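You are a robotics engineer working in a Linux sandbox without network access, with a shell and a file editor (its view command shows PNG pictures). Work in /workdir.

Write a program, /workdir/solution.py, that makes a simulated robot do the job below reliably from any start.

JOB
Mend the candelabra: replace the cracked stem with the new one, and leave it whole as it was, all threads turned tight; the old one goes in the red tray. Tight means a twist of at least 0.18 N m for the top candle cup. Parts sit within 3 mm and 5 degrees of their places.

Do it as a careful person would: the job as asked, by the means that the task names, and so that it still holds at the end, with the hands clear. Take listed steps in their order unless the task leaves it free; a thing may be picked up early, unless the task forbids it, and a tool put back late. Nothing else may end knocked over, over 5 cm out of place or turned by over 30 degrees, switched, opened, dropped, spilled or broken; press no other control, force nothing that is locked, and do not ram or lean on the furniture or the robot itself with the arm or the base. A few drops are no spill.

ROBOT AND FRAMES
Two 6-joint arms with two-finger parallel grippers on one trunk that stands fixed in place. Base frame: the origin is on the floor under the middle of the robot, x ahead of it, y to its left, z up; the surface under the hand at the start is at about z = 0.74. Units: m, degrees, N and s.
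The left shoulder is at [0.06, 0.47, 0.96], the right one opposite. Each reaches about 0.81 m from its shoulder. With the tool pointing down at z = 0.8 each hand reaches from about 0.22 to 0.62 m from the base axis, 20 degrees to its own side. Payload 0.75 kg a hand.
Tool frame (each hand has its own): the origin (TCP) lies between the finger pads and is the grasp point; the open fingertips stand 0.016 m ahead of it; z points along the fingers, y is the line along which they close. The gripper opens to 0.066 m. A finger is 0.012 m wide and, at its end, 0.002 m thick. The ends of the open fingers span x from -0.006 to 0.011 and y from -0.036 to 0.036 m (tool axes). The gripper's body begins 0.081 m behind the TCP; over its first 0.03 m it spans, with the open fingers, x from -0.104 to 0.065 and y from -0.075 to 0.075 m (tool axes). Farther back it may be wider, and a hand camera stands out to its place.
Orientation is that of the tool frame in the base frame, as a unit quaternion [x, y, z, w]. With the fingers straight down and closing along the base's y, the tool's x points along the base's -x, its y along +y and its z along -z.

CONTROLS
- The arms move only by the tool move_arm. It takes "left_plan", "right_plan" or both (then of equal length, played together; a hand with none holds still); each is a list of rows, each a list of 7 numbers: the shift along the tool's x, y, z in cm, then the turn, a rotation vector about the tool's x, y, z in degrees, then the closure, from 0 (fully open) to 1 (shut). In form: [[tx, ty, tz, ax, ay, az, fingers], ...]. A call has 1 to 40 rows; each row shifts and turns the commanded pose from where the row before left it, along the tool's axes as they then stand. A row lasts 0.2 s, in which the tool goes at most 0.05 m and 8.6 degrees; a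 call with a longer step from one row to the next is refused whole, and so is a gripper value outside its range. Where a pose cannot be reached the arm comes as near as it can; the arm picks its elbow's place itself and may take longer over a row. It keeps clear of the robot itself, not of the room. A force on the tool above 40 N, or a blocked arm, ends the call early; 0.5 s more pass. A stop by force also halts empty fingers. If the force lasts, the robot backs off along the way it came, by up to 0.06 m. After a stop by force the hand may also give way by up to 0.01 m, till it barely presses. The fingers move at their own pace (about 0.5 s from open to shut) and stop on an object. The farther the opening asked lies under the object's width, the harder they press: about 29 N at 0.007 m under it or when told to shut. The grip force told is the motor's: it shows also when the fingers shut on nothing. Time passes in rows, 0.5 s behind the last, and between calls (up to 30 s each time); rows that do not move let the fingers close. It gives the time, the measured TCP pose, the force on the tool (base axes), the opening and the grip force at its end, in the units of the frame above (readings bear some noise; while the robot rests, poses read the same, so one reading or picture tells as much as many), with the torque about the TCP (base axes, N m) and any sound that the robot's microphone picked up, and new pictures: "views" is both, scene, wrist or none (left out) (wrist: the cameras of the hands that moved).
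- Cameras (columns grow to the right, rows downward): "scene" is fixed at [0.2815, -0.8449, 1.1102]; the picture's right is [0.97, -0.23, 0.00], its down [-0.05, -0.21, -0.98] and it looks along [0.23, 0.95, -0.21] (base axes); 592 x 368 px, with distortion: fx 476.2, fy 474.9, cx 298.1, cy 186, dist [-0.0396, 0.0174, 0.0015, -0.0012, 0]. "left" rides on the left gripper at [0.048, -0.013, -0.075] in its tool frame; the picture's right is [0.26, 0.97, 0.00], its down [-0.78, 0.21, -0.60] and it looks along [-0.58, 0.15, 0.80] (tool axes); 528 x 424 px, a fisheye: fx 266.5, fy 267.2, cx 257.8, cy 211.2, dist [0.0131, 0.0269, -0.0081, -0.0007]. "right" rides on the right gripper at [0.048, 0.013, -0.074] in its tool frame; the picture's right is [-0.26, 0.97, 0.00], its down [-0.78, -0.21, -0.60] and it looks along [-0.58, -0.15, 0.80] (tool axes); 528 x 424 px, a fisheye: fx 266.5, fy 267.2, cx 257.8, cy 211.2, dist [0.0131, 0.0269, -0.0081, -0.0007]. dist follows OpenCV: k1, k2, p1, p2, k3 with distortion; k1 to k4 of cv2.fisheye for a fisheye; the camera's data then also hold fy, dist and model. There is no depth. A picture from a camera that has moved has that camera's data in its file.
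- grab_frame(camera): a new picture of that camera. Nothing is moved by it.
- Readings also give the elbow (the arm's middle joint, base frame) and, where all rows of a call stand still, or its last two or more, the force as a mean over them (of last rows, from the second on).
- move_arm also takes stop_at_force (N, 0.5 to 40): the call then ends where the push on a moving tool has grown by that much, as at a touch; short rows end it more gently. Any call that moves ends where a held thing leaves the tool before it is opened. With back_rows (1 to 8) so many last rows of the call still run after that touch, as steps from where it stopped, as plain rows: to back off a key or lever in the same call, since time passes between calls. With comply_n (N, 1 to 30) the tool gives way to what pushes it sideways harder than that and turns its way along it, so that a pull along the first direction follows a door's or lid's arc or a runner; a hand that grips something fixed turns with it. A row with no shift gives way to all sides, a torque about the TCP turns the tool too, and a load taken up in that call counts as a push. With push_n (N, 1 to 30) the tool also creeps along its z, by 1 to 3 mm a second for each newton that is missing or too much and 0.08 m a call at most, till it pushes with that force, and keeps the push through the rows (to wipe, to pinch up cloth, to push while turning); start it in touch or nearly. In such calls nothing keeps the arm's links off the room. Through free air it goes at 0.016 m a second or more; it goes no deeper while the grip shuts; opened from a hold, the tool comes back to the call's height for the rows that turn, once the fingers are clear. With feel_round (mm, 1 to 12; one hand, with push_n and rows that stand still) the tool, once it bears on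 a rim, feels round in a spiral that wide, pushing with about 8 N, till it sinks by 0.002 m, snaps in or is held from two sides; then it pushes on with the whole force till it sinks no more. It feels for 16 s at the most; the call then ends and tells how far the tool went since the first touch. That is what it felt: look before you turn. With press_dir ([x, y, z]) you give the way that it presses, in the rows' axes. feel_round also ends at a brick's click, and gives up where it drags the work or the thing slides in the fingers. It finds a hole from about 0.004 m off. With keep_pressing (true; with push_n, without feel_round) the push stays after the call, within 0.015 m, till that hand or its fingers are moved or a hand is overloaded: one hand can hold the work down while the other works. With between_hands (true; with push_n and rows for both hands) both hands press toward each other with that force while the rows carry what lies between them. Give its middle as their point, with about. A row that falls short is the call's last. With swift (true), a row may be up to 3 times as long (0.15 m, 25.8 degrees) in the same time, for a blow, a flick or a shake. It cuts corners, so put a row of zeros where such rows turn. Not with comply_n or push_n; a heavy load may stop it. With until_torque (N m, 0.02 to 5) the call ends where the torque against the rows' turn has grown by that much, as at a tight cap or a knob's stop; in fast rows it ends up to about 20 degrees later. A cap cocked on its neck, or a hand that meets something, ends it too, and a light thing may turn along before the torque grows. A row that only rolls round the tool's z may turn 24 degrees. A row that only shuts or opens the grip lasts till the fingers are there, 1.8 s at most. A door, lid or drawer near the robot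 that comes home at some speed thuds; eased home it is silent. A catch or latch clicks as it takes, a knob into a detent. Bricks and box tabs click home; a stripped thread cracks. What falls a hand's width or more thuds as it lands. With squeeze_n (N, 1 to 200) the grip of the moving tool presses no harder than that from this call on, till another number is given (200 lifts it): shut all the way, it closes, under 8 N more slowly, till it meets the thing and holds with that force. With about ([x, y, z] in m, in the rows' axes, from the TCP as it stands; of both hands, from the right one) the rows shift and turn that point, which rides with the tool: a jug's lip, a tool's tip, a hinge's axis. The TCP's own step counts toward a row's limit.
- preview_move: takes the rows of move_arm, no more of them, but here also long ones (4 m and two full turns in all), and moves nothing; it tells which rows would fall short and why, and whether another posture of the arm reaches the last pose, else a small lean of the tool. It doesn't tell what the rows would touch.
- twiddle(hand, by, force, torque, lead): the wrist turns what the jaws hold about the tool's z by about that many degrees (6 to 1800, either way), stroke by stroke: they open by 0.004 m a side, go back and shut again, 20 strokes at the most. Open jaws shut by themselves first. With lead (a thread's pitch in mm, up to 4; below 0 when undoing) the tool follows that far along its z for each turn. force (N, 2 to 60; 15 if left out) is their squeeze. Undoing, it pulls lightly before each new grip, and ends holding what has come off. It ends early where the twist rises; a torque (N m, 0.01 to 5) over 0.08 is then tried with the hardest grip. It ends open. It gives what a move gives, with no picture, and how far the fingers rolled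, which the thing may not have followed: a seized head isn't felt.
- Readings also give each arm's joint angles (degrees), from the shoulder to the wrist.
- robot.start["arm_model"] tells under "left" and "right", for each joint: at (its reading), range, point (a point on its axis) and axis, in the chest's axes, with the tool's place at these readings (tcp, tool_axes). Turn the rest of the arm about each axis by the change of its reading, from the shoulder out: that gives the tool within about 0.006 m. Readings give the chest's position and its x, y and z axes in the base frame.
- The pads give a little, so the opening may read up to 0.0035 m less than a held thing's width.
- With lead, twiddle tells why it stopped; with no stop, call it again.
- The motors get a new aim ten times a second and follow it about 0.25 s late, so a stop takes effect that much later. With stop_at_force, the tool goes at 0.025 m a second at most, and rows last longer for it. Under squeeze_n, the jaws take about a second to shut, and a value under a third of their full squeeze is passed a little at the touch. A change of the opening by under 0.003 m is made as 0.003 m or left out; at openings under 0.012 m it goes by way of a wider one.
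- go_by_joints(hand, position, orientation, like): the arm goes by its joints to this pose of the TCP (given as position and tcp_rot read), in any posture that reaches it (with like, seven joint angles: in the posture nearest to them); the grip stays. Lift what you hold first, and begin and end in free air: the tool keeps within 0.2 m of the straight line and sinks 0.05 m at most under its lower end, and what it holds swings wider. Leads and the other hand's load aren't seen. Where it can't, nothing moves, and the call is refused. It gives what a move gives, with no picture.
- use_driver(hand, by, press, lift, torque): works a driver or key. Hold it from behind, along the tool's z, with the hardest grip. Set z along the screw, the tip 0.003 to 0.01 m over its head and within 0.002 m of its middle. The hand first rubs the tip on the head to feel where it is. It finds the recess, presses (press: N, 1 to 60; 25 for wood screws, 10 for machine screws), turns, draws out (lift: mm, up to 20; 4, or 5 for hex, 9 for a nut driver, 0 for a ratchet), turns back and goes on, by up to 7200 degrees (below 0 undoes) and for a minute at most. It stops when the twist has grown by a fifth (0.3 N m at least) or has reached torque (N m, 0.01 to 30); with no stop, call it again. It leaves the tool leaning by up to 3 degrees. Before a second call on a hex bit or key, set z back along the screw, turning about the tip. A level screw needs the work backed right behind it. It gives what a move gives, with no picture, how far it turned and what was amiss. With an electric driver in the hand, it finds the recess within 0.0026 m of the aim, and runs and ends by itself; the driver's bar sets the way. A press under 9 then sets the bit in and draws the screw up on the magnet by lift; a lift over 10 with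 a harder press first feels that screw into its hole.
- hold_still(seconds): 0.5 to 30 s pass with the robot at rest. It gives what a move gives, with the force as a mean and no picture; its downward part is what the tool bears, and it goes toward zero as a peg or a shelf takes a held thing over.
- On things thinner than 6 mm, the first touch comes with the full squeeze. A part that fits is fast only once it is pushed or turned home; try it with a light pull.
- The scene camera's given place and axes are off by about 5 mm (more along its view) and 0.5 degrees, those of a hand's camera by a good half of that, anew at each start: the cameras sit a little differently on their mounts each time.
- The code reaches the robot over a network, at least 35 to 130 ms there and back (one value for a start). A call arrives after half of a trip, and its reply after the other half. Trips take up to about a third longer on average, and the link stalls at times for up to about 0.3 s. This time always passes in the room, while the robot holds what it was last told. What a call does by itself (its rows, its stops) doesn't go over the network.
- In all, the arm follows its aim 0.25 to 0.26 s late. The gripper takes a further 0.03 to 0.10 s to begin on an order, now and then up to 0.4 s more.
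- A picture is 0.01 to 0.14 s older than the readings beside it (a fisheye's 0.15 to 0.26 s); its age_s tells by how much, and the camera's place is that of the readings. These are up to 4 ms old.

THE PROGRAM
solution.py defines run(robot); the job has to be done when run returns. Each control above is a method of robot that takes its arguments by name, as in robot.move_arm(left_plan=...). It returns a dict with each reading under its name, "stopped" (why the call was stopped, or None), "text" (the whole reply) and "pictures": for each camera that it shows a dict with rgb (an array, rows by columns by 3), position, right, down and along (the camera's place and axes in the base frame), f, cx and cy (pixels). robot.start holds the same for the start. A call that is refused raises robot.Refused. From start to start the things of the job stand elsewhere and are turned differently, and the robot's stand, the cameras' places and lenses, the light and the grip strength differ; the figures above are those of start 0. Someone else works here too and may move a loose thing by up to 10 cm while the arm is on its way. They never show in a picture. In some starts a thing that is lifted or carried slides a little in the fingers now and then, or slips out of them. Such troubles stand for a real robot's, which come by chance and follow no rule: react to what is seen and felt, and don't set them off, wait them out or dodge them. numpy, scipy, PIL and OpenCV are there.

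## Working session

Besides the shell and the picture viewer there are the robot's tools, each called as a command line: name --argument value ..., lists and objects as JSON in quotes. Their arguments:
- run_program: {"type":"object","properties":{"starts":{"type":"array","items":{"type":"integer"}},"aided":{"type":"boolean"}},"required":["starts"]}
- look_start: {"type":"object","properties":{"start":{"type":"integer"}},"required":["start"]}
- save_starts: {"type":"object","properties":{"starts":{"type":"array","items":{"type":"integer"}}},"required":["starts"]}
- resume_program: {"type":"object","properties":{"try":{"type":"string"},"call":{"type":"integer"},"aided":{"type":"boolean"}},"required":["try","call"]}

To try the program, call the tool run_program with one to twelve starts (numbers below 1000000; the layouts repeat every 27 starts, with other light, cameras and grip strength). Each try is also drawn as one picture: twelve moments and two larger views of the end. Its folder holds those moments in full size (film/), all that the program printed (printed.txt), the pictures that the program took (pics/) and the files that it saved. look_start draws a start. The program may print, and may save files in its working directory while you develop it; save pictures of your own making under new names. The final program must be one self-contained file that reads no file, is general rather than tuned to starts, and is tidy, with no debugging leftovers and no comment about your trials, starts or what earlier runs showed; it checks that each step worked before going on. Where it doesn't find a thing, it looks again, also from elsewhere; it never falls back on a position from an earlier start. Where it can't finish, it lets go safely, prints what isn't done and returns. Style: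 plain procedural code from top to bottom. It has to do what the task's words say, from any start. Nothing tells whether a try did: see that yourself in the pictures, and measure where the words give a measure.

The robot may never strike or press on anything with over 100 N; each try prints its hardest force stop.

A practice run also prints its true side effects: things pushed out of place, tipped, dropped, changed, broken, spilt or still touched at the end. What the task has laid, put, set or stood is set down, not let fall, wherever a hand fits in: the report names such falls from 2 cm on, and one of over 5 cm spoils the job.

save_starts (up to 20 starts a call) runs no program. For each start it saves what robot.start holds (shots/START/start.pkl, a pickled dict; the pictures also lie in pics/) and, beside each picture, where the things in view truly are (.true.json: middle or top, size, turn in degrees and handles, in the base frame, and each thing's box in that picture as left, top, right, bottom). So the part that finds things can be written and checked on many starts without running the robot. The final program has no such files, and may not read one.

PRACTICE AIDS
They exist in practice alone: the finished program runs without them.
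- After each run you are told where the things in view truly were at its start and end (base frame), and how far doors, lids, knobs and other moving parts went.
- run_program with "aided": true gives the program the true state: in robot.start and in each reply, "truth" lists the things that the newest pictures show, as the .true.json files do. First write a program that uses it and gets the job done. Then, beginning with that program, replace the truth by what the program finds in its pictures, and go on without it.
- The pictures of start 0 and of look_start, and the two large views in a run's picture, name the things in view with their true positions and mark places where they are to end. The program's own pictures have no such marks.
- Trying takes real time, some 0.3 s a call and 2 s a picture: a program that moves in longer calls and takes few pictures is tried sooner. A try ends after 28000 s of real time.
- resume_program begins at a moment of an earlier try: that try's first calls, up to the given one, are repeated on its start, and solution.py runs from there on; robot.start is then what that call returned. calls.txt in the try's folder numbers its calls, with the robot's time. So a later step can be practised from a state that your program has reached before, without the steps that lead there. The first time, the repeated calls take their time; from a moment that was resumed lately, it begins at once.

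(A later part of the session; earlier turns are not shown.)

run_program --starts '[81,82,85,86,87,88,97,101,105,94,104,107]' --aided true

```text
start 81: the program ran to its end; ended at 1061 s after 578 calls; force stops 0; side effects: none; picture: runs/031_start81/film.png
truly, at the start (base frame, m): candelabra foot middle [0.399, 0.207, 0.833], turned 1.0 degrees; new stem middle [0.514, 0.356, 0.773], turned -69.0 degrees; brass collar middle [0.399, 0.207, 0.84], turned 1.0 degrees; brass arm piece middle [0.399, 0.207, 0.87], turned 1.0 degrees; white china ball middle [0.399, 0.207, 0.887], turned 1.0 degrees; brass drip pan middle [0.399, 0.207, 0.909], turned 1.0 degrees; top candle cup middle [0.399, 0.207, 0.933], turned 1.0 degrees; cracked stem middle [0.399, 0.207, 0.8], turned 1.0 degrees; scrap tray top [0.509, -0.069, 0.744], turned -85.0 degrees; cedar ring middle [0.335, 0.605, 0.79], turned -81.0 degrees; red tray middle [0.509, -0.069, 0.754], turned -85.0 degrees; folded orange t-shirt middle [0.336, 0.61, 0.771], turned -89.0 degrees; blue shorts middle [0.571, 0.58, 0.775], its own corners (two of the hem, then the upper outer ends) [[0.522, 0.596, 0.745], [0.564, 0.48, 0.745], [0.605, 0.528, 0.745], [0.602, 0.573, 0.745]], the middle of its top edge [0.665, 0.609, 0.749], 26% lying open; folded red t-shirt middle [0.335, 0.602, 0.75], turned -91.0 degrees; tub middle [0.567, 0.58, 0.777], turned -90.0 degrees; cedar block middle [0.295, -0.335, 0.779], turned -73.0 degrees
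truly, at the end (base frame, m): candelabra foot middle [0.398, 0.205, 0.833], turned -1.0 degrees; new stem middle [0.398, 0.205, 0.8], turned -89.0 degrees; brass collar middle [0.397, 0.205, 0.84], turned 1.0 degrees; brass arm piece middle [0.397, 0.205, 0.87], turned -2.0 degrees; white china ball middle [0.398, 0.205, 0.887], turned 1.0 degrees; brass drip pan middle [0.398, 0.205, 0.909], turned 1.0 degrees; top candle cup middle [0.398, 0.205, 0.933], turned -103.0 degrees; cracked stem middle [0.511, -0.067, 0.776], turned -31.0 degrees; scrap tray top [0.509, -0.069, 0.744], turned -85.0 degrees; brush middle [0.37, -0.335, 0.784], turned -88.0 degrees; cedar block middle [0.295, -0.335, 0.779], turned -73.0 degrees; folded grey shorts middle [0.336, -0.332, 0.763], turned -89.0 degrees; folded black shorts middle [0.323, -0.342, 0.747], turned -91.0 degrees; green t-shirt middle [0.57, -0.301, 0.776], its own corners (two of the hem, then the upper outer ends) [[0.491, -0.305, 0.745], [0.563, -0.297, 0.745], [0.619, -0.399, 0.745], [0.515, -0.224, 0.745]], the middle of its top edge [0.654, -0.324, 0.749], 21% lying open; white tray middle [0.567, -0.31, 0.765], turned -90.0 degrees; red tray middle [0.509, -0.069, 0.754], turned -85.0 degrees
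Setback: the new stem is not where it was.
The candle cup is tight: the wrist read 0.39 N m.
The candelabra is mended.
 real 1728 s cpu 99

start 82: the program ran to its end; ended at 710 s after 402 calls; force stops 0; side effects: candle old was dropped, not set down; picture: runs/031_start82/film.png
truly, at the start (base frame, m): candelabra foot middle [0.434, 0.086, 0.833], turned -5.0 degrees; new stem middle [0.514, 0.266, 0.773], turned -85.0 degrees; brass collar middle [0.434, 0.086, 0.84], turned -5.0 degrees; brass arm piece middle [0.434, 0.086, 0.87], turned -5.0 degrees; white china ball middle [0.434, 0.086, 0.887], turned -5.0 degrees; brass drip pan middle [0.434, 0.086, 0.909], turned -5.0 degrees; top candle cup middle [0.434, 0.086, 0.933], turned -5.0 degrees; cracked stem middle [0.434, 0.086, 0.8], turned -5.0 degrees; scrap tray top [0.49, -0.119, 0.744], turned -76.0 degrees; red tray middle [0.49, -0.119, 0.754], turned -76.0 degrees; cedar block middle [0.295, -0.385, 0.779], turned -73.0 degrees; folded grey shorts middle [0.336, -0.382, 0.763], turned -89.0 degrees; brush middle [0.37, -0.385, 0.784], turned -88.0 degrees
truly, at the end (base frame, m): candelabra foot middle [0.433, 0.085, 0.833], turned -4.0 degrees; new stem middle [0.514, 0.266, 0.773], turned -85.0 degrees; brass collar middle [0.395, 0.395, 0.747], turned 29.0 degrees; brass arm piece middle [0.376, 0.3, 0.763], turned -28.0 degrees; white china ball middle [0.633, 0.329, 0.756], turned 28.0 degrees; brass drip pan middle [0.326, 0.416, 0.746], turned 32.0 degrees; top candle cup middle [0.28, 0.251, 0.758], turned -100.0 degrees; cracked stem middle [0.385, -0.06, 0.766], turned 27.0 degrees; scrap tray top [0.499, -0.126, 0.744], turned -72.0 degrees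; cedar ring middle [0.335, 0.556, 0.79], turned -81.0 degrees; brush middle [0.37, -0.385, 0.784], turned -88.0 degrees; folded orange t-shirt middle [0.336, 0.561, 0.771], turned -89.0 degrees; cedar block middle [0.295, -0.385, 0.779], turned -73.0 degrees; folded grey shorts middle [0.336, -0.382, 0.763], turned -89.0 degrees; folded red t-shirt middle [0.336, 0.552, 0.75], turned -91.0 degrees; blue shorts middle [0.571, 0.535, 0.775], its own corners (two of the hem, then the upper outer ends) [[0.522, 0.551, 0.745], [0.565, 0.435, 0.745], [0.606, 0.484, 0.745], [0.602, 0.529, 0.745]], the middle of its top edge [0.665, 0.565, 0.749], 26% lying open
Setback: the cracked stem is not where it was.
Setback: the cracked stem is not where it was.
Stopped: there were too many setbacks. Not done: put the cracked stem in the tray, put on the new stem, put on the collar, put on the arm piece, put on the ball, put on the drip pan, put on the candle cup, tighten the candle cup, check all parts up to the candle cup.
 real 1031 s cpu 67

start 85: the program ran to its end; ended at 266 s after 160 calls; force stops 0; side effects: none; picture: runs/031_start85/film.png
truly, at the start (base frame, m): candelabra foot middle [0.44, 0.163, 0.833], turned -6.0 degrees; new stem middle [0.555, 0.346, 0.773], turned -91.0 degrees; brass collar middle [0.44, 0.163, 0.84], turned -6.0 degrees; brass arm piece middle [0.44, 0.163, 0.87], turned -6.0 degrees; white china ball middle [0.44, 0.163, 0.887], turned -6.0 degrees; brass drip pan middle [0.44, 0.163, 0.909], turned -6.0 degrees; top candle cup middle [0.44, 0.163, 0.933], turned -6.0 degrees; cracked stem middle [0.44, 0.163, 0.8], turned -6.0 degrees; scrap tray top [0.496, -0.069, 0.744], turned -90.0 degrees; red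 tray middle [0.496, -0.069, 0.754], turned -90.0 degrees; cedar block middle [0.345, -0.335, 0.779], turned -73.0 degrees; folded grey shorts middle [0.386, -0.332, 0.763], turned -89.0 degrees; brush middle [0.42, -0.335, 0.784], turned -88.0 degrees; folded black shorts middle [0.373, -0.342, 0.747], turned -91.0 degrees
truly, at the end (base frame, m): candelabra foot middle [0.44, 0.163, 0.833], turned -6.0 degrees; new stem middle [0.555, 0.346, 0.773], turned -91.0 degrees; brass collar middle [0.44, 0.163, 0.84], turned -6.0 degrees; brass arm piece middle [0.44, 0.163, 0.87], turned -6.0 degrees; white china ball middle [0.44, 0.163, 0.887], turned -6.0 degrees; brass drip pan middle [0.44, 0.163, 0.909], turned -5.0 degrees; top candle cup middle [0.429, 0.158, 0.937], turned 51.0 degrees; cracked stem middle [0.44, 0.163, 0.8], turned -6.0 degrees; scrap tray top [0.496, -0.069, 0.744], turned -90.0 degrees; brush middle [0.42, -0.335, 0.784], turned -88.0 degrees; cedar block middle [0.345, -0.335, 0.779], turned -73.0 degrees; folded grey shorts middle [0.386, -0.332, 0.763], turned -89.0 degrees; cedar ring middle [0.385, 0.605, 0.79], turned -81.0 degrees; folded black shorts middle [0.373, -0.342, 0.747], turned -91.0 degrees; folded orange t-shirt middle [0.386, 0.61, 0.771], turned -89.0 degrees; folded red t-shirt middle [0.385, 0.602, 0.75], turned -91.0 degrees
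lipped out.
Stopped: the candle cup is nowhere to be seen. Not done: take off the candle cup, take off the drip pan, take off the ball, take off the arm piece, take off the collar, put the cracked stem in the tray, put on the new stem, put on the collar, put on the arm piece, put on the ball, put on the drip pan, put on the candle cup, tighten the candle cup, check all parts up to the candle cup.
 real 495 s cpu 34

start 86: the program ran to its end; ended at 985 s after 570 calls; force stops 0; side effects: none; picture: runs/031_start86/film.png
truly, at the start (base frame, m): candelabra foot middle [0.529, 0.154, 0.833], turned -19.0 degrees; new stem middle [0.548, 0.278, 0.773], turned -89.0 degrees; brass collar middle [0.529, 0.154, 0.84], turned -19.0 degrees; brass arm piece middle [0.529, 0.154, 0.87], turned -19.0 degrees; white china ball middle [0.529, 0.154, 0.887], turned -19.0 degrees; brass drip pan middle [0.529, 0.154, 0.909], turned -19.0 degrees; top candle cup middle [0.529, 0.154, 0.933], turned -19.0 degrees; cracked stem middle [0.529, 0.154, 0.8], turned -19.0 degrees; scrap tray top [0.515, -0.11, 0.744], turned -109.0 degrees; red tray middle [0.515, -0.11, 0.754], turned -109.0 degrees; cedar ring middle [0.385, 0.555, 0.79], turned -81.0 degrees; folded orange t-shirt middle [0.386, 0.56, 0.771], turned -89.0 degrees; folded red t-shirt middle [0.385, 0.552, 0.75], turned -91.0 degrees
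truly, at the end (base frame, m): candelabra foot middle [0.53, 0.157, 0.833], turned -19.0 degrees; new stem middle [0.53, 0.156, 0.8], turned -103.0 degrees; brass collar middle [0.53, 0.156, 0.84], turned -19.0 degrees; brass arm piece middle [0.53, 0.156, 0.87], turned -19.0 degrees; white china ball middle [0.53, 0.157, 0.887], turned -19.0 degrees; brass drip pan middle [0.53, 0.157, 0.909], turned -18.0 degrees; top candle cup middle [0.53, 0.157, 0.933], turned 107.0 degrees; cracked stem middle [0.518, -0.109, 0.776], turned -50.0 degrees; scrap tray top [0.515, -0.11, 0.744], turned -109.0 degrees; brush middle [0.42, -0.385, 0.784], turned -88.0 degrees; cedar block middle [0.345, -0.385, 0.779], turned -73.0 degrees; folded grey shorts middle [0.386, -0.382, 0.763], turned -89.0 degrees; folded black shorts middle [0.373, -0.392, 0.747], turned -91.0 degrees; green t-shirt middle [0.62, -0.351, 0.776], its own corners (two of the hem, then the upper outer ends) [[0.541, -0.355, 0.745], [0.613, -0.347, 0.745], [0.669, -0.449, 0.745], [0.565, -0.274, 0.745]], the middle of its top edge [0.704, -0.374, 0.749], 21% lying open; red tray middle [0.515, -0.11, 0.754], turned -109.0 degrees; white tray middle [0.617, -0.36, 0.765], turned -90.0 degrees
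The candle cup is tight: the wrist read 0.37 N m.
The candelabra is mended.
 real 1565 s cpu 86

start 87: the program ran to its end; ended at 751 s after 409 calls; force stops 0; side effects: none; picture: runs/031_start87/film.png
truly, at the start (base frame, m): candelabra foot middle [0.449, 0.09, 0.833], turned 45.0 degrees; new stem middle [0.496, 0.255, 0.773], turned -120.0 degrees; brass collar middle [0.449, 0.09, 0.84], turned 45.0 degrees; brass arm piece middle [0.449, 0.09, 0.87], turned 45.0 degrees; white china ball middle [0.449, 0.09, 0.887], turned 45.0 degrees; brass drip pan middle [0.449, 0.09, 0.909], turned 45.0 degrees; top candle cup middle [0.449, 0.09, 0.933], turned 45.0 degrees; cracked stem middle [0.449, 0.09, 0.8], turned 45.0 degrees; scrap tray top [0.511, -0.171, 0.744], turned -92.0 degrees; red tray middle [0.511, -0.171, 0.754], turned -92.0 degrees; cedar ring middle [0.335, 0.505, 0.79], turned -81.0 degrees; cedar block middle [0.295, -0.435, 0.779], turned -73.0 degrees; folded grey shorts middle [0.336, -0.432, 0.763], turned -89.0 degrees; brush middle [0.37, -0.435, 0.784], turned -88.0 degrees; folded orange t-shirt middle [0.336, 0.51, 0.771], turned -89.0 degrees
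truly, at the end (base frame, m): candelabra foot middle [0.449, 0.091, 0.833], turned 46.0 degrees; new stem middle [0.218, 0.265, 0.766], turned 157.0 degrees; brass collar middle [0.572, 0.122, 0.747], turned 57.0 degrees; brass arm piece middle [0.369, 0.319, 0.763], turned 154.0 degrees; white china ball middle [0.631, 0.282, 0.756], turned 80.0 degrees; brass drip pan middle [0.624, 0.168, 0.746], turned 63.0 degrees; top candle cup middle [0.528, 0.269, 0.758], turned 150.0 degrees; cracked stem middle [0.515, -0.172, 0.776], turned 14.0 degrees; scrap tray top [0.511, -0.171, 0.744], turned -92.0 degrees; cedar ring middle [0.335, 0.505, 0.79], turned -81.0 degrees; folded orange t-shirt middle [0.336, 0.51, 0.771], turned -89.0 degrees; blue shorts middle [0.572, 0.493, 0.774], its own corners (two of the hem, then the upper outer ends) [[0.522, 0.508, 0.745], [0.567, 0.393, 0.745], [0.606, 0.442, 0.745], [0.603, 0.487, 0.745]], the middle of its top edge [0.665, 0.524, 0.749], 26% lying open; folded red t-shirt middle [0.335, 0.502, 0.75], turned -91.0 degrees; tub middle [0.567, 0.494, 0.777], turned -89.0 degrees; brush middle [0.37, -0.435, 0.784], turned -88.0 degrees; folded grey shorts middle [0.336, -0.432, 0.763], turned -89.0 degrees
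Setback: the new stem is not where it was.
Setback: the new stem is not where it was.
Stopped: there were too many setbacks. Not done: put on the new stem, put on the collar, put on the arm piece, put on the ball, put on the drip pan, put on the candle cup, tighten the candle cup, check all parts up to the candle cup.
 real 1080 s cpu 73

start 88: the program ran to its end; ended at 1014 s after 568 calls; force stops 0; side effects: none; picture: runs/031_start88/film.png
truly, at the start (base frame, m): candelabra foot middle [0.475, 0.167, 0.833], turned -41.0 degrees; new stem middle [0.485, 0.302, 0.773], turned -78.0 degrees; brass collar middle [0.475, 0.167, 0.84], turned -41.0 degrees; brass arm piece middle [0.475, 0.167, 0.87], turned -41.0 degrees; white china ball middle [0.475, 0.167, 0.887], turned -41.0 degrees; brass drip pan middle [0.475, 0.167, 0.909], turned -41.0 degrees; top candle cup middle [0.475, 0.167, 0.933], turned -41.0 degrees; cracked stem middle [0.475, 0.167, 0.8], turned -41.0 degrees; scrap tray top [0.421, -0.106, 0.744], turned -117.0 degrees; red tray middle [0.421, -0.106, 0.754], turned -117.0 degrees; cedar block middle [0.295, -0.385, 0.779], turned -73.0 degrees; brush middle [0.37, -0.385, 0.784], turned -88.0 degrees; folded grey shorts middle [0.336, -0.382, 0.763], turned -89.0 degrees
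truly, at the end (base frame, m): candelabra foot middle [0.474, 0.168, 0.833], turned -42.0 degrees; new stem middle [0.474, 0.168, 0.8], turned -95.0 degrees; brass collar middle [0.475, 0.168, 0.84], turned -41.0 degrees; brass arm piece middle [0.475, 0.168, 0.87], turned -42.0 degrees; white china ball middle [0.475, 0.167, 0.887], turned -51.0 degrees; brass drip pan middle [0.475, 0.167, 0.909], turned -40.0 degrees; top candle cup middle [0.474, 0.168, 0.933], turned 119.0 degrees; cracked stem middle [0.422, -0.104, 0.776], turned -61.0 degrees; scrap tray top [0.422, -0.106, 0.744], turned -117.0 degrees; brush middle [0.37, -0.385, 0.784], turned -88.0 degrees; folded grey shorts middle [0.336, -0.382, 0.763], turned -89.0 degrees; green t-shirt middle [0.57, -0.351, 0.776], its own corners (two of the hem, then the upper outer ends) [[0.491, -0.355, 0.745], [0.563, -0.347, 0.745], [0.619, -0.449, 0.745], [0.515, -0.274, 0.745]], the middle of its top edge [0.654, -0.374, 0.749], 21% lying open; folded black shorts middle [0.323, -0.392, 0.747], turned -91.0 degrees; white tray middle [0.567, -0.36, 0.765], turned -90.0 degrees; red tray middle [0.422, -0.106, 0.754], turned -117.0 degrees; cedar ring middle [0.335, 0.555, 0.79], turned -81.0 degrees
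Setback: the drip pan slipped out.
The candle cup is tight: the wrist read 0.37 N m.
The candelabra is mended.
 real 1602 s cpu 90

start 97: the program ran to its end; ended at 952 s after 531 calls; force stops 0; side effects: none; picture: runs/031_start97/film.png
truly, at the start (base frame, m): candelabra foot middle [0.366, 0.132, 0.833], turned -54.0 degrees; new stem middle [0.516, 0.44, 0.773], turned -92.0 degrees; brass collar middle [0.366, 0.132, 0.84], turned -54.0 degrees; brass arm piece middle [0.366, 0.132, 0.87], turned -54.0 degrees; white china ball middle [0.366, 0.132, 0.887], turned -54.0 degrees; brass drip pan middle [0.366, 0.132, 0.909], turned -54.0 degrees; top candle cup middle [0.366, 0.132, 0.933], turned -54.0 degrees; cracked stem middle [0.366, 0.132, 0.8], turned -54.0 degrees; scrap tray top [0.484, -0.035, 0.744], turned -93.0 degrees; cedar block middle [0.295, -0.285, 0.779], turned -73.0 degrees; brush middle [0.37, -0.285, 0.784], turned -88.0 degrees; folded grey shorts middle [0.336, -0.282, 0.763], turned -89.0 degrees; red tray middle [0.484, -0.035, 0.754], turned -93.0 degrees; folded black shorts middle [0.323, -0.292, 0.747], turned -91.0 degrees
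truly, at the end (base frame, m): candelabra foot middle [0.367, 0.131, 0.833], turned -54.0 degrees; new stem middle [0.368, 0.131, 0.8], turned -137.0 degrees; brass collar middle [0.367, 0.131, 0.84], turned -54.0 degrees; brass arm piece middle [0.367, 0.131, 0.87], turned -54.0 degrees; white china ball middle [0.367, 0.131, 0.887], turned -54.0 degrees; brass drip pan middle [0.367, 0.131, 0.909], turned -54.0 degrees; top candle cup middle [0.367, 0.131, 0.933], turned 155.0 degrees; cracked stem middle [0.488, -0.032, 0.776], turned -83.0 degrees; scrap tray top [0.484, -0.035, 0.744], turned -93.0 degrees; brush middle [0.37, -0.285, 0.784], turned -88.0 degrees; cedar block middle [0.295, -0.285, 0.779], turned -73.0 degrees; folded grey shorts middle [0.336, -0.282, 0.763], turned -89.0 degrees; folded black shorts middle [0.323, -0.292, 0.747], turned -91.0 degrees; green t-shirt middle [0.57, -0.251, 0.776], its own corners (two of the hem, then the upper outer ends) [[0.491, -0.255, 0.745], [0.563, -0.247, 0.745], [0.619, -0.349, 0.745], [0.515, -0.174, 0.745]], the middle of its top edge [0.654, -0.274, 0.749], 21% lying open; white tray middle [0.567, -0.26, 0.765], turned -90.0 degrees; red tray middle [0.484, -0.035, 0.754], turned -93.0 degrees
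The candle cup is tight: the wrist read 0.34 N m.
The candelabra is mended.
 real 1555 s cpu 97

start 101: the program ran to its end; ended at 764 s after 446 calls; force stops 0; side effects: none; picture: runs/031_start101/film.png
truly, at the start (base frame, m): candelabra foot middle [0.36, 0.086, 0.833], turned 51.0 degrees; new stem middle [0.49, 0.271, 0.773], turned -56.0 degrees; brass collar middle [0.36, 0.086, 0.84], turned 51.0 degrees; brass arm piece middle [0.36, 0.086, 0.87], turned 51.0 degrees; white china ball middle [0.36, 0.086, 0.887], turned 51.0 degrees; brass drip pan middle [0.36, 0.086, 0.909], turned 51.0 degrees; top candle cup middle [0.36, 0.086, 0.933], turned 51.0 degrees; cracked stem middle [0.36, 0.086, 0.8], turned 51.0 degrees; scrap tray top [0.429, -0.16, 0.744], turned -122.0 degrees; red tray middle [0.429, -0.16, 0.754], turned -122.0 degrees; cedar ring middle [0.335, 0.505, 0.79], turned -81.0 degrees; folded orange t-shirt middle [0.336, 0.51, 0.771], turned -89.0 degrees
truly, at the end (base frame, m): candelabra foot middle [0.36, 0.087, 0.833], turned 52.0 degrees; new stem middle [0.642, 0.282, 0.766], turned 174.0 degrees; brass collar middle [0.358, 0.282, 0.747], turned 72.0 degrees; brass arm piece middle [0.501, 0.12, 0.763], turned 141.0 degrees; white china ball middle [0.387, 0.354, 0.756], turned 85.0 degrees; brass drip pan middle [0.595, 0.148, 0.746], turned 74.0 degrees; top candle cup middle [0.311, 0.356, 0.758], turned -25.0 degrees; cracked stem middle [0.435, -0.157, 0.776], turned 25.0 degrees; scrap tray top [0.43, -0.16, 0.744], turned -122.0 degrees; cedar ring middle [0.335, 0.505, 0.79], turned -81.0 degrees; folded orange t-shirt middle [0.336, 0.51, 0.771], turned -89.0 degrees; folded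 red t-shirt middle [0.335, 0.502, 0.75], turned -91.0 degrees; blue shorts middle [0.573, 0.486, 0.775], its own corners (two of the hem, then the upper outer ends) [[0.524, 0.503, 0.745], [0.564, 0.387, 0.745], [0.606, 0.434, 0.745], [0.604, 0.48, 0.745]], the middle of its top edge [0.667, 0.514, 0.749], 26% lying open; tub middle [0.569, 0.488, 0.777], turned -91.0 degrees; brush middle [0.37, -0.435, 0.784], turned -88.0 degrees; red tray middle [0.43, -0.16, 0.754], turned -122.0 degrees
Setback: the new stem is not where it was.
Setback: the new stem is not where it was.
Stopped: there were too many setbacks. Not done: put on the new stem, put on the collar, put on the arm piece, put on the ball, put on the drip pan, put on the candle cup, tighten the candle cup, check all parts up to the candle cup.
 real 1111 s cpu 75

start 105: the program ran to its end; ended at 1109 s after 629 calls; force stops 0; side effects: none; picture: runs/031_start105/film.png
truly, at the start (base frame, m): candelabra foot middle [0.377, 0.123, 0.833], turned 57.0 degrees; new stem middle [0.435, 0.301, 0.773], turned -74.0 degrees; brass collar middle [0.377, 0.123, 0.84], turned 57.0 degrees; brass arm piece middle [0.377, 0.123, 0.87], turned 57.0 degrees; white china ball middle [0.377, 0.123, 0.887], turned 57.0 degrees; brass drip pan middle [0.377, 0.123, 0.909], turned 57.0 degrees; top candle cup middle [0.377, 0.123, 0.933], turned 57.0 degrees; cracked stem middle [0.377, 0.123, 0.8], turned 57.0 degrees; scrap tray top [0.426, -0.098, 0.744], turned -82.0 degrees; red tray middle [0.426, -0.098, 0.754], turned -82.0 degrees; cedar block middle [0.295, -0.385, 0.779], turned -73.0 degrees; folded grey shorts middle [0.336, -0.382, 0.763], turned -89.0 degrees; brush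 middle [0.37, -0.385, 0.784], turned -88.0 degrees
truly, at the end (base frame, m): candelabra foot middle [0.375, 0.127, 0.833], turned 54.0 degrees; new stem middle [0.375, 0.126, 0.8], turned -98.0 degrees; brass collar middle [0.375, 0.127, 0.84], turned 57.0 degrees; brass arm piece middle [0.375, 0.126, 0.87], turned 55.0 degrees; white china ball middle [0.375, 0.127, 0.887], turned 55.0 degrees; brass drip pan middle [0.375, 0.127, 0.909], turned 54.0 degrees; top candle cup middle [0.375, 0.127, 0.933], turned -108.0 degrees; cracked stem middle [0.427, -0.098, 0.776], turned 30.0 degrees; scrap tray top [0.426, -0.098, 0.744], turned -82.0 degrees; brush middle [0.37, -0.385, 0.784], turned -88.0 degrees; cedar block middle [0.295, -0.385, 0.779], turned -73.0 degrees; folded grey shorts middle [0.336, -0.382, 0.763], turned -89.0 degrees; green t-shirt middle [0.57, -0.351, 0.776], its own corners (two of the hem, then the upper outer ends) [[0.491, -0.355, 0.745], [0.563, -0.347, 0.745], [0.619, -0.449, 0.745], [0.515, -0.274, 0.745]], the middle of its top edge [0.654, -0.374, 0.749], 21% lying open; folded black shorts middle [0.323, -0.392, 0.747], turned -91.0 degrees; white tray middle [0.567, -0.36, 0.765], turned -90.0 degrees; red tray middle [0.426, -0.098, 0.754], turned -82.0 degrees
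Setback: the collar slipped out.
The candle cup is tight: the wrist read 0.38 N m.
The candelabra is mended.
 real 1789 s cpu 117

start 94: the program ran to its end; ended at 982 s after 549 calls; force stops 0; side effects: none; picture: runs/031_start94/film.png
truly, at the start (base frame, m): candelabra foot middle [0.378, -0.007, 0.833], turned -71.0 degrees; new stem middle [0.482, 0.282, 0.773], turned -86.0 degrees; brass collar middle [0.378, -0.007, 0.84], turned -71.0 degrees; brass arm piece middle [0.378, -0.007, 0.87], turned -71.0 degrees; white china ball middle [0.378, -0.007, 0.887], turned -71.0 degrees; brass drip pan middle [0.378, -0.007, 0.909], turned -71.0 degrees; top candle cup middle [0.378, -0.007, 0.933], turned -71.0 degrees; cracked stem middle [0.378, -0.007, 0.8], turned -71.0 degrees; scrap tray top [0.478, -0.161, 0.744], turned -89.0 degrees; red tray middle [0.478, -0.161, 0.754], turned -89.0 degrees; cedar block middle [0.295, -0.435, 0.779], turned -73.0 degrees; brush middle [0.37, -0.435, 0.784], turned -88.0 degrees; folded grey shorts middle [0.336, -0.432, 0.763], turned -89.0 degrees; folded black shorts middle [0.323, -0.442, 0.747], turned -91.0 degrees; green t-shirt middle [0.57, -0.401, 0.776], its own corners (two of the hem, then the upper outer ends) [[0.491, -0.405, 0.745], [0.563, -0.397, 0.745], [0.619, -0.499, 0.745], [0.515, -0.324, 0.745]], the middle of its top edge [0.654, -0.424, 0.749], 21% lying open
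truly, at the end (base frame, m): candelabra foot middle [0.378, -0.008, 0.833], turned -72.0 degrees; new stem middle [0.379, -0.009, 0.8], turned -119.0 degrees; brass collar middle [0.378, -0.008, 0.84], turned -72.0 degrees; brass arm piece middle [0.378, -0.008, 0.87], turned -71.0 degrees; white china ball middle [0.378, -0.009, 0.887], turned -72.0 degrees; brass drip pan middle [0.378, -0.008, 0.909], turned -72.0 degrees; top candle cup middle [0.378, -0.008, 0.933], turned 164.0 degrees; cracked stem middle [0.48, -0.159, 0.776], turned -97.0 degrees; scrap tray top [0.478, -0.161, 0.744], turned -89.0 degrees; brush middle [0.37, -0.435, 0.784], turned -88.0 degrees; red tray middle [0.478, -0.161, 0.754], turned -89.0 degrees; folded grey shorts middle [0.336, -0.432, 0.763], turned -89.0 degrees; cedar block middle [0.295, -0.435, 0.779], turned -73.0 degrees; green t-shirt middle [0.57, -0.401, 0.776], its own corners (two of the hem, then the upper outer ends) [[0.491, -0.405, 0.745], [0.563, -0.397, 0.745], [0.619, -0.499, 0.745], [0.515, -0.324, 0.745]], the middle of its top edge [0.654, -0.424, 0.749], 21% lying open; folded black shorts middle [0.323, -0.442, 0.747], turned -91.0 degrees; white tray middle [0.567, -0.41, 0.765], turned -90.0 degrees
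  return _wrapreduction(a, np.minimum, 'min', axis, None, out,
                          keepdims=keepdims, initial=initial, where=where)
    return ufunc.reduce(obj, axis, dtype, out, **passkwargs)
           ~~~~~~~~~~~~^^^^^^^^^^^^^^^^^^^^^^^^^^^^^^^^^^^^^
ValueError: zero-size array to reduction operation minimum which has no identity
Setback: the candle cup is not between the fingers.
 real 1582 s cpu 107

start 104: the program ran to its end; ended at 951 s after 547 calls; force stops 0; side effects: none; picture: runs/031_start104/film.png
truly, at the start (base frame, m): candelabra foot middle [0.462, 0.172, 0.833], turned 32.0 degrees; new stem middle [0.515, 0.322, 0.773], turned -127.0 degrees; brass collar middle [0.462, 0.172, 0.84], turned 32.0 degrees; brass arm piece middle [0.462, 0.172, 0.87], turned 32.0 degrees; white china ball middle [0.462, 0.172, 0.887], turned 32.0 degrees; brass drip pan middle [0.462, 0.172, 0.909], turned 32.0 degrees; top candle cup middle [0.462, 0.172, 0.933], turned 32.0 degrees; cracked stem middle [0.462, 0.172, 0.8], turned 32.0 degrees; scrap tray top [0.425, -0.101, 0.744], turned -90.0 degrees; red tray middle [0.425, -0.101, 0.754], turned -90.0 degrees; cedar block middle [0.295, -0.385, 0.779], turned -73.0 degrees; folded grey shorts middle [0.336, -0.382, 0.763], turned -89.0 degrees; brush middle [0.37, -0.385, 0.784], turned -88.0 degrees
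truly, at the end (base frame, m): candelabra foot middle [0.463, 0.174, 0.833], turned 31.0 degrees; new stem middle [0.463, 0.174, 0.8], turned -144.0 degrees; brass collar middle [0.463, 0.174, 0.84], turned 32.0 degrees; brass arm piece middle [0.463, 0.174, 0.87], turned 31.0 degrees; white china ball middle [0.463, 0.174, 0.887], turned 32.0 degrees; brass drip pan middle [0.463, 0.174, 0.909], turned 32.0 degrees; top candle cup middle [0.463, 0.174, 0.933], turned -134.0 degrees; cracked stem middle [0.427, -0.102, 0.776], turned 2.0 degrees; scrap tray top [0.425, -0.101, 0.744], turned -90.0 degrees; brush middle [0.37, -0.385, 0.784], turned -88.0 degrees; folded grey shorts middle [0.336, -0.382, 0.763], turned -89.0 degrees; green t-shirt middle [0.57, -0.351, 0.776], its own corners (two of the hem, then the upper outer ends) [[0.491, -0.355, 0.745], [0.563, -0.347, 0.745], [0.619, -0.449, 0.745], [0.515, -0.274, 0.745]], the middle of its top edge [0.654, -0.374, 0.749], 21% lying open; folded black shorts middle [0.323, -0.392, 0.747], turned -91.0 degrees; white tray middle [0.567, -0.36, 0.765], turned -90.0 degrees; red tray middle [0.425, -0.101, 0.754], turned -90.0 degrees; cedar ring middle [0.335, 0.555, 0.79], turned -81.0 degrees
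The candle cup is tight: the wrist read 0.40 N m.
The candelabra is mended.
 real 1512 s cpu 83

start 107: the program ran to its end; ended at 812 s after 490 calls; force stops 0; side effects: none; picture: runs/031_start107/film.png
truly, at the start (base frame, m): candelabra foot middle [0.432, 0.046, 0.833], turned 48.0 degrees; new stem middle [0.503, 0.314, 0.773], turned -52.0 degrees; brass collar middle [0.432, 0.046, 0.84], turned 48.0 degrees; brass arm piece middle [0.432, 0.046, 0.87], turned 48.0 degrees; white china ball middle [0.432, 0.046, 0.887], turned 48.0 degrees; brass drip pan middle [0.432, 0.046, 0.909], turned 48.0 degrees; top candle cup middle [0.432, 0.046, 0.933], turned 48.0 degrees; cracked stem middle [0.432, 0.046, 0.8], turned 48.0 degrees; scrap tray top [0.448, -0.124, 0.744], turned -100.0 degrees; red tray middle [0.448, -0.124, 0.754], turned -100.0 degrees; cedar block middle [0.295, -0.385, 0.779], turned -73.0 degrees; brush middle [0.37, -0.385, 0.784], turned -88.0 degrees; folded grey shorts middle [0.336, -0.382, 0.763], turned -89.0 degrees; folded black shorts middle [0.323, -0.392, 0.747], turned -91.0 degrees
truly, at the end (base frame, m): candelabra foot middle [0.432, 0.047, 0.833], turned 49.0 degrees; new stem middle [0.484, 0.283, 0.766], turned -12.0 degrees; brass collar middle [0.348, 0.243, 0.747], turned 79.0 degrees; brass arm piece middle [0.537, 0.148, 0.763], turned 146.0 degrees; white china ball middle [0.365, 0.33, 0.756], turned 74.0 degrees; brass drip pan middle [0.331, 0.413, 0.746], turned 93.0 degrees; top candle cup middle [0.316, 0.251, 0.758], turned -80.0 degrees; cracked stem middle [0.455, -0.121, 0.776], turned 21.0 degrees; scrap tray top [0.45, -0.123, 0.744], turned -100.0 degrees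; cedar ring middle [0.335, 0.555, 0.79], turned -81.0 degrees; brush middle [0.37, -0.385, 0.784], turned -88.0 degrees; folded orange t-shirt middle [0.336, 0.56, 0.771], turned -89.0 degrees; blue shorts middle [0.571, 0.53, 0.775], its own corners (two of the hem, then the upper outer ends) [[0.522, 0.546, 0.745], [0.564, 0.43, 0.745], [0.605, 0.478, 0.745], [0.602, 0.523, 0.745]], the middle of its top edge [0.665, 0.559, 0.749], 26% lying open; folded grey shorts middle [0.336, -0.382, 0.763], turned -89.0 degrees; cedar block middle [0.295, -0.385, 0.779], turned -73.0 degrees; folded red t-shirt middle [0.335, 0.552, 0.75], turned -91.0 degrees
Setback: the new stem is not where it was.
Setback: the new stem is not where it was.
Stopped: there were too many setbacks. Not done: put on the new stem, put on the collar, put on the arm piece, put on the ball, put on the drip pan, put on the candle cup, tighten the candle cup, check all parts up to the candle cup.
 real 1112 s cpu 78
```

```bash
cd /workdir; ls; wc -l src/*.py
```

```text
__pycache__
dev
pics
runs
shots
solution.py
src
start0
  302 src/a_arm.py
  385 src/b_vision.py
  351 src/c_survey.py
  348 src/d_handle.py
  155 src/e_job.py
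 1541 total
```

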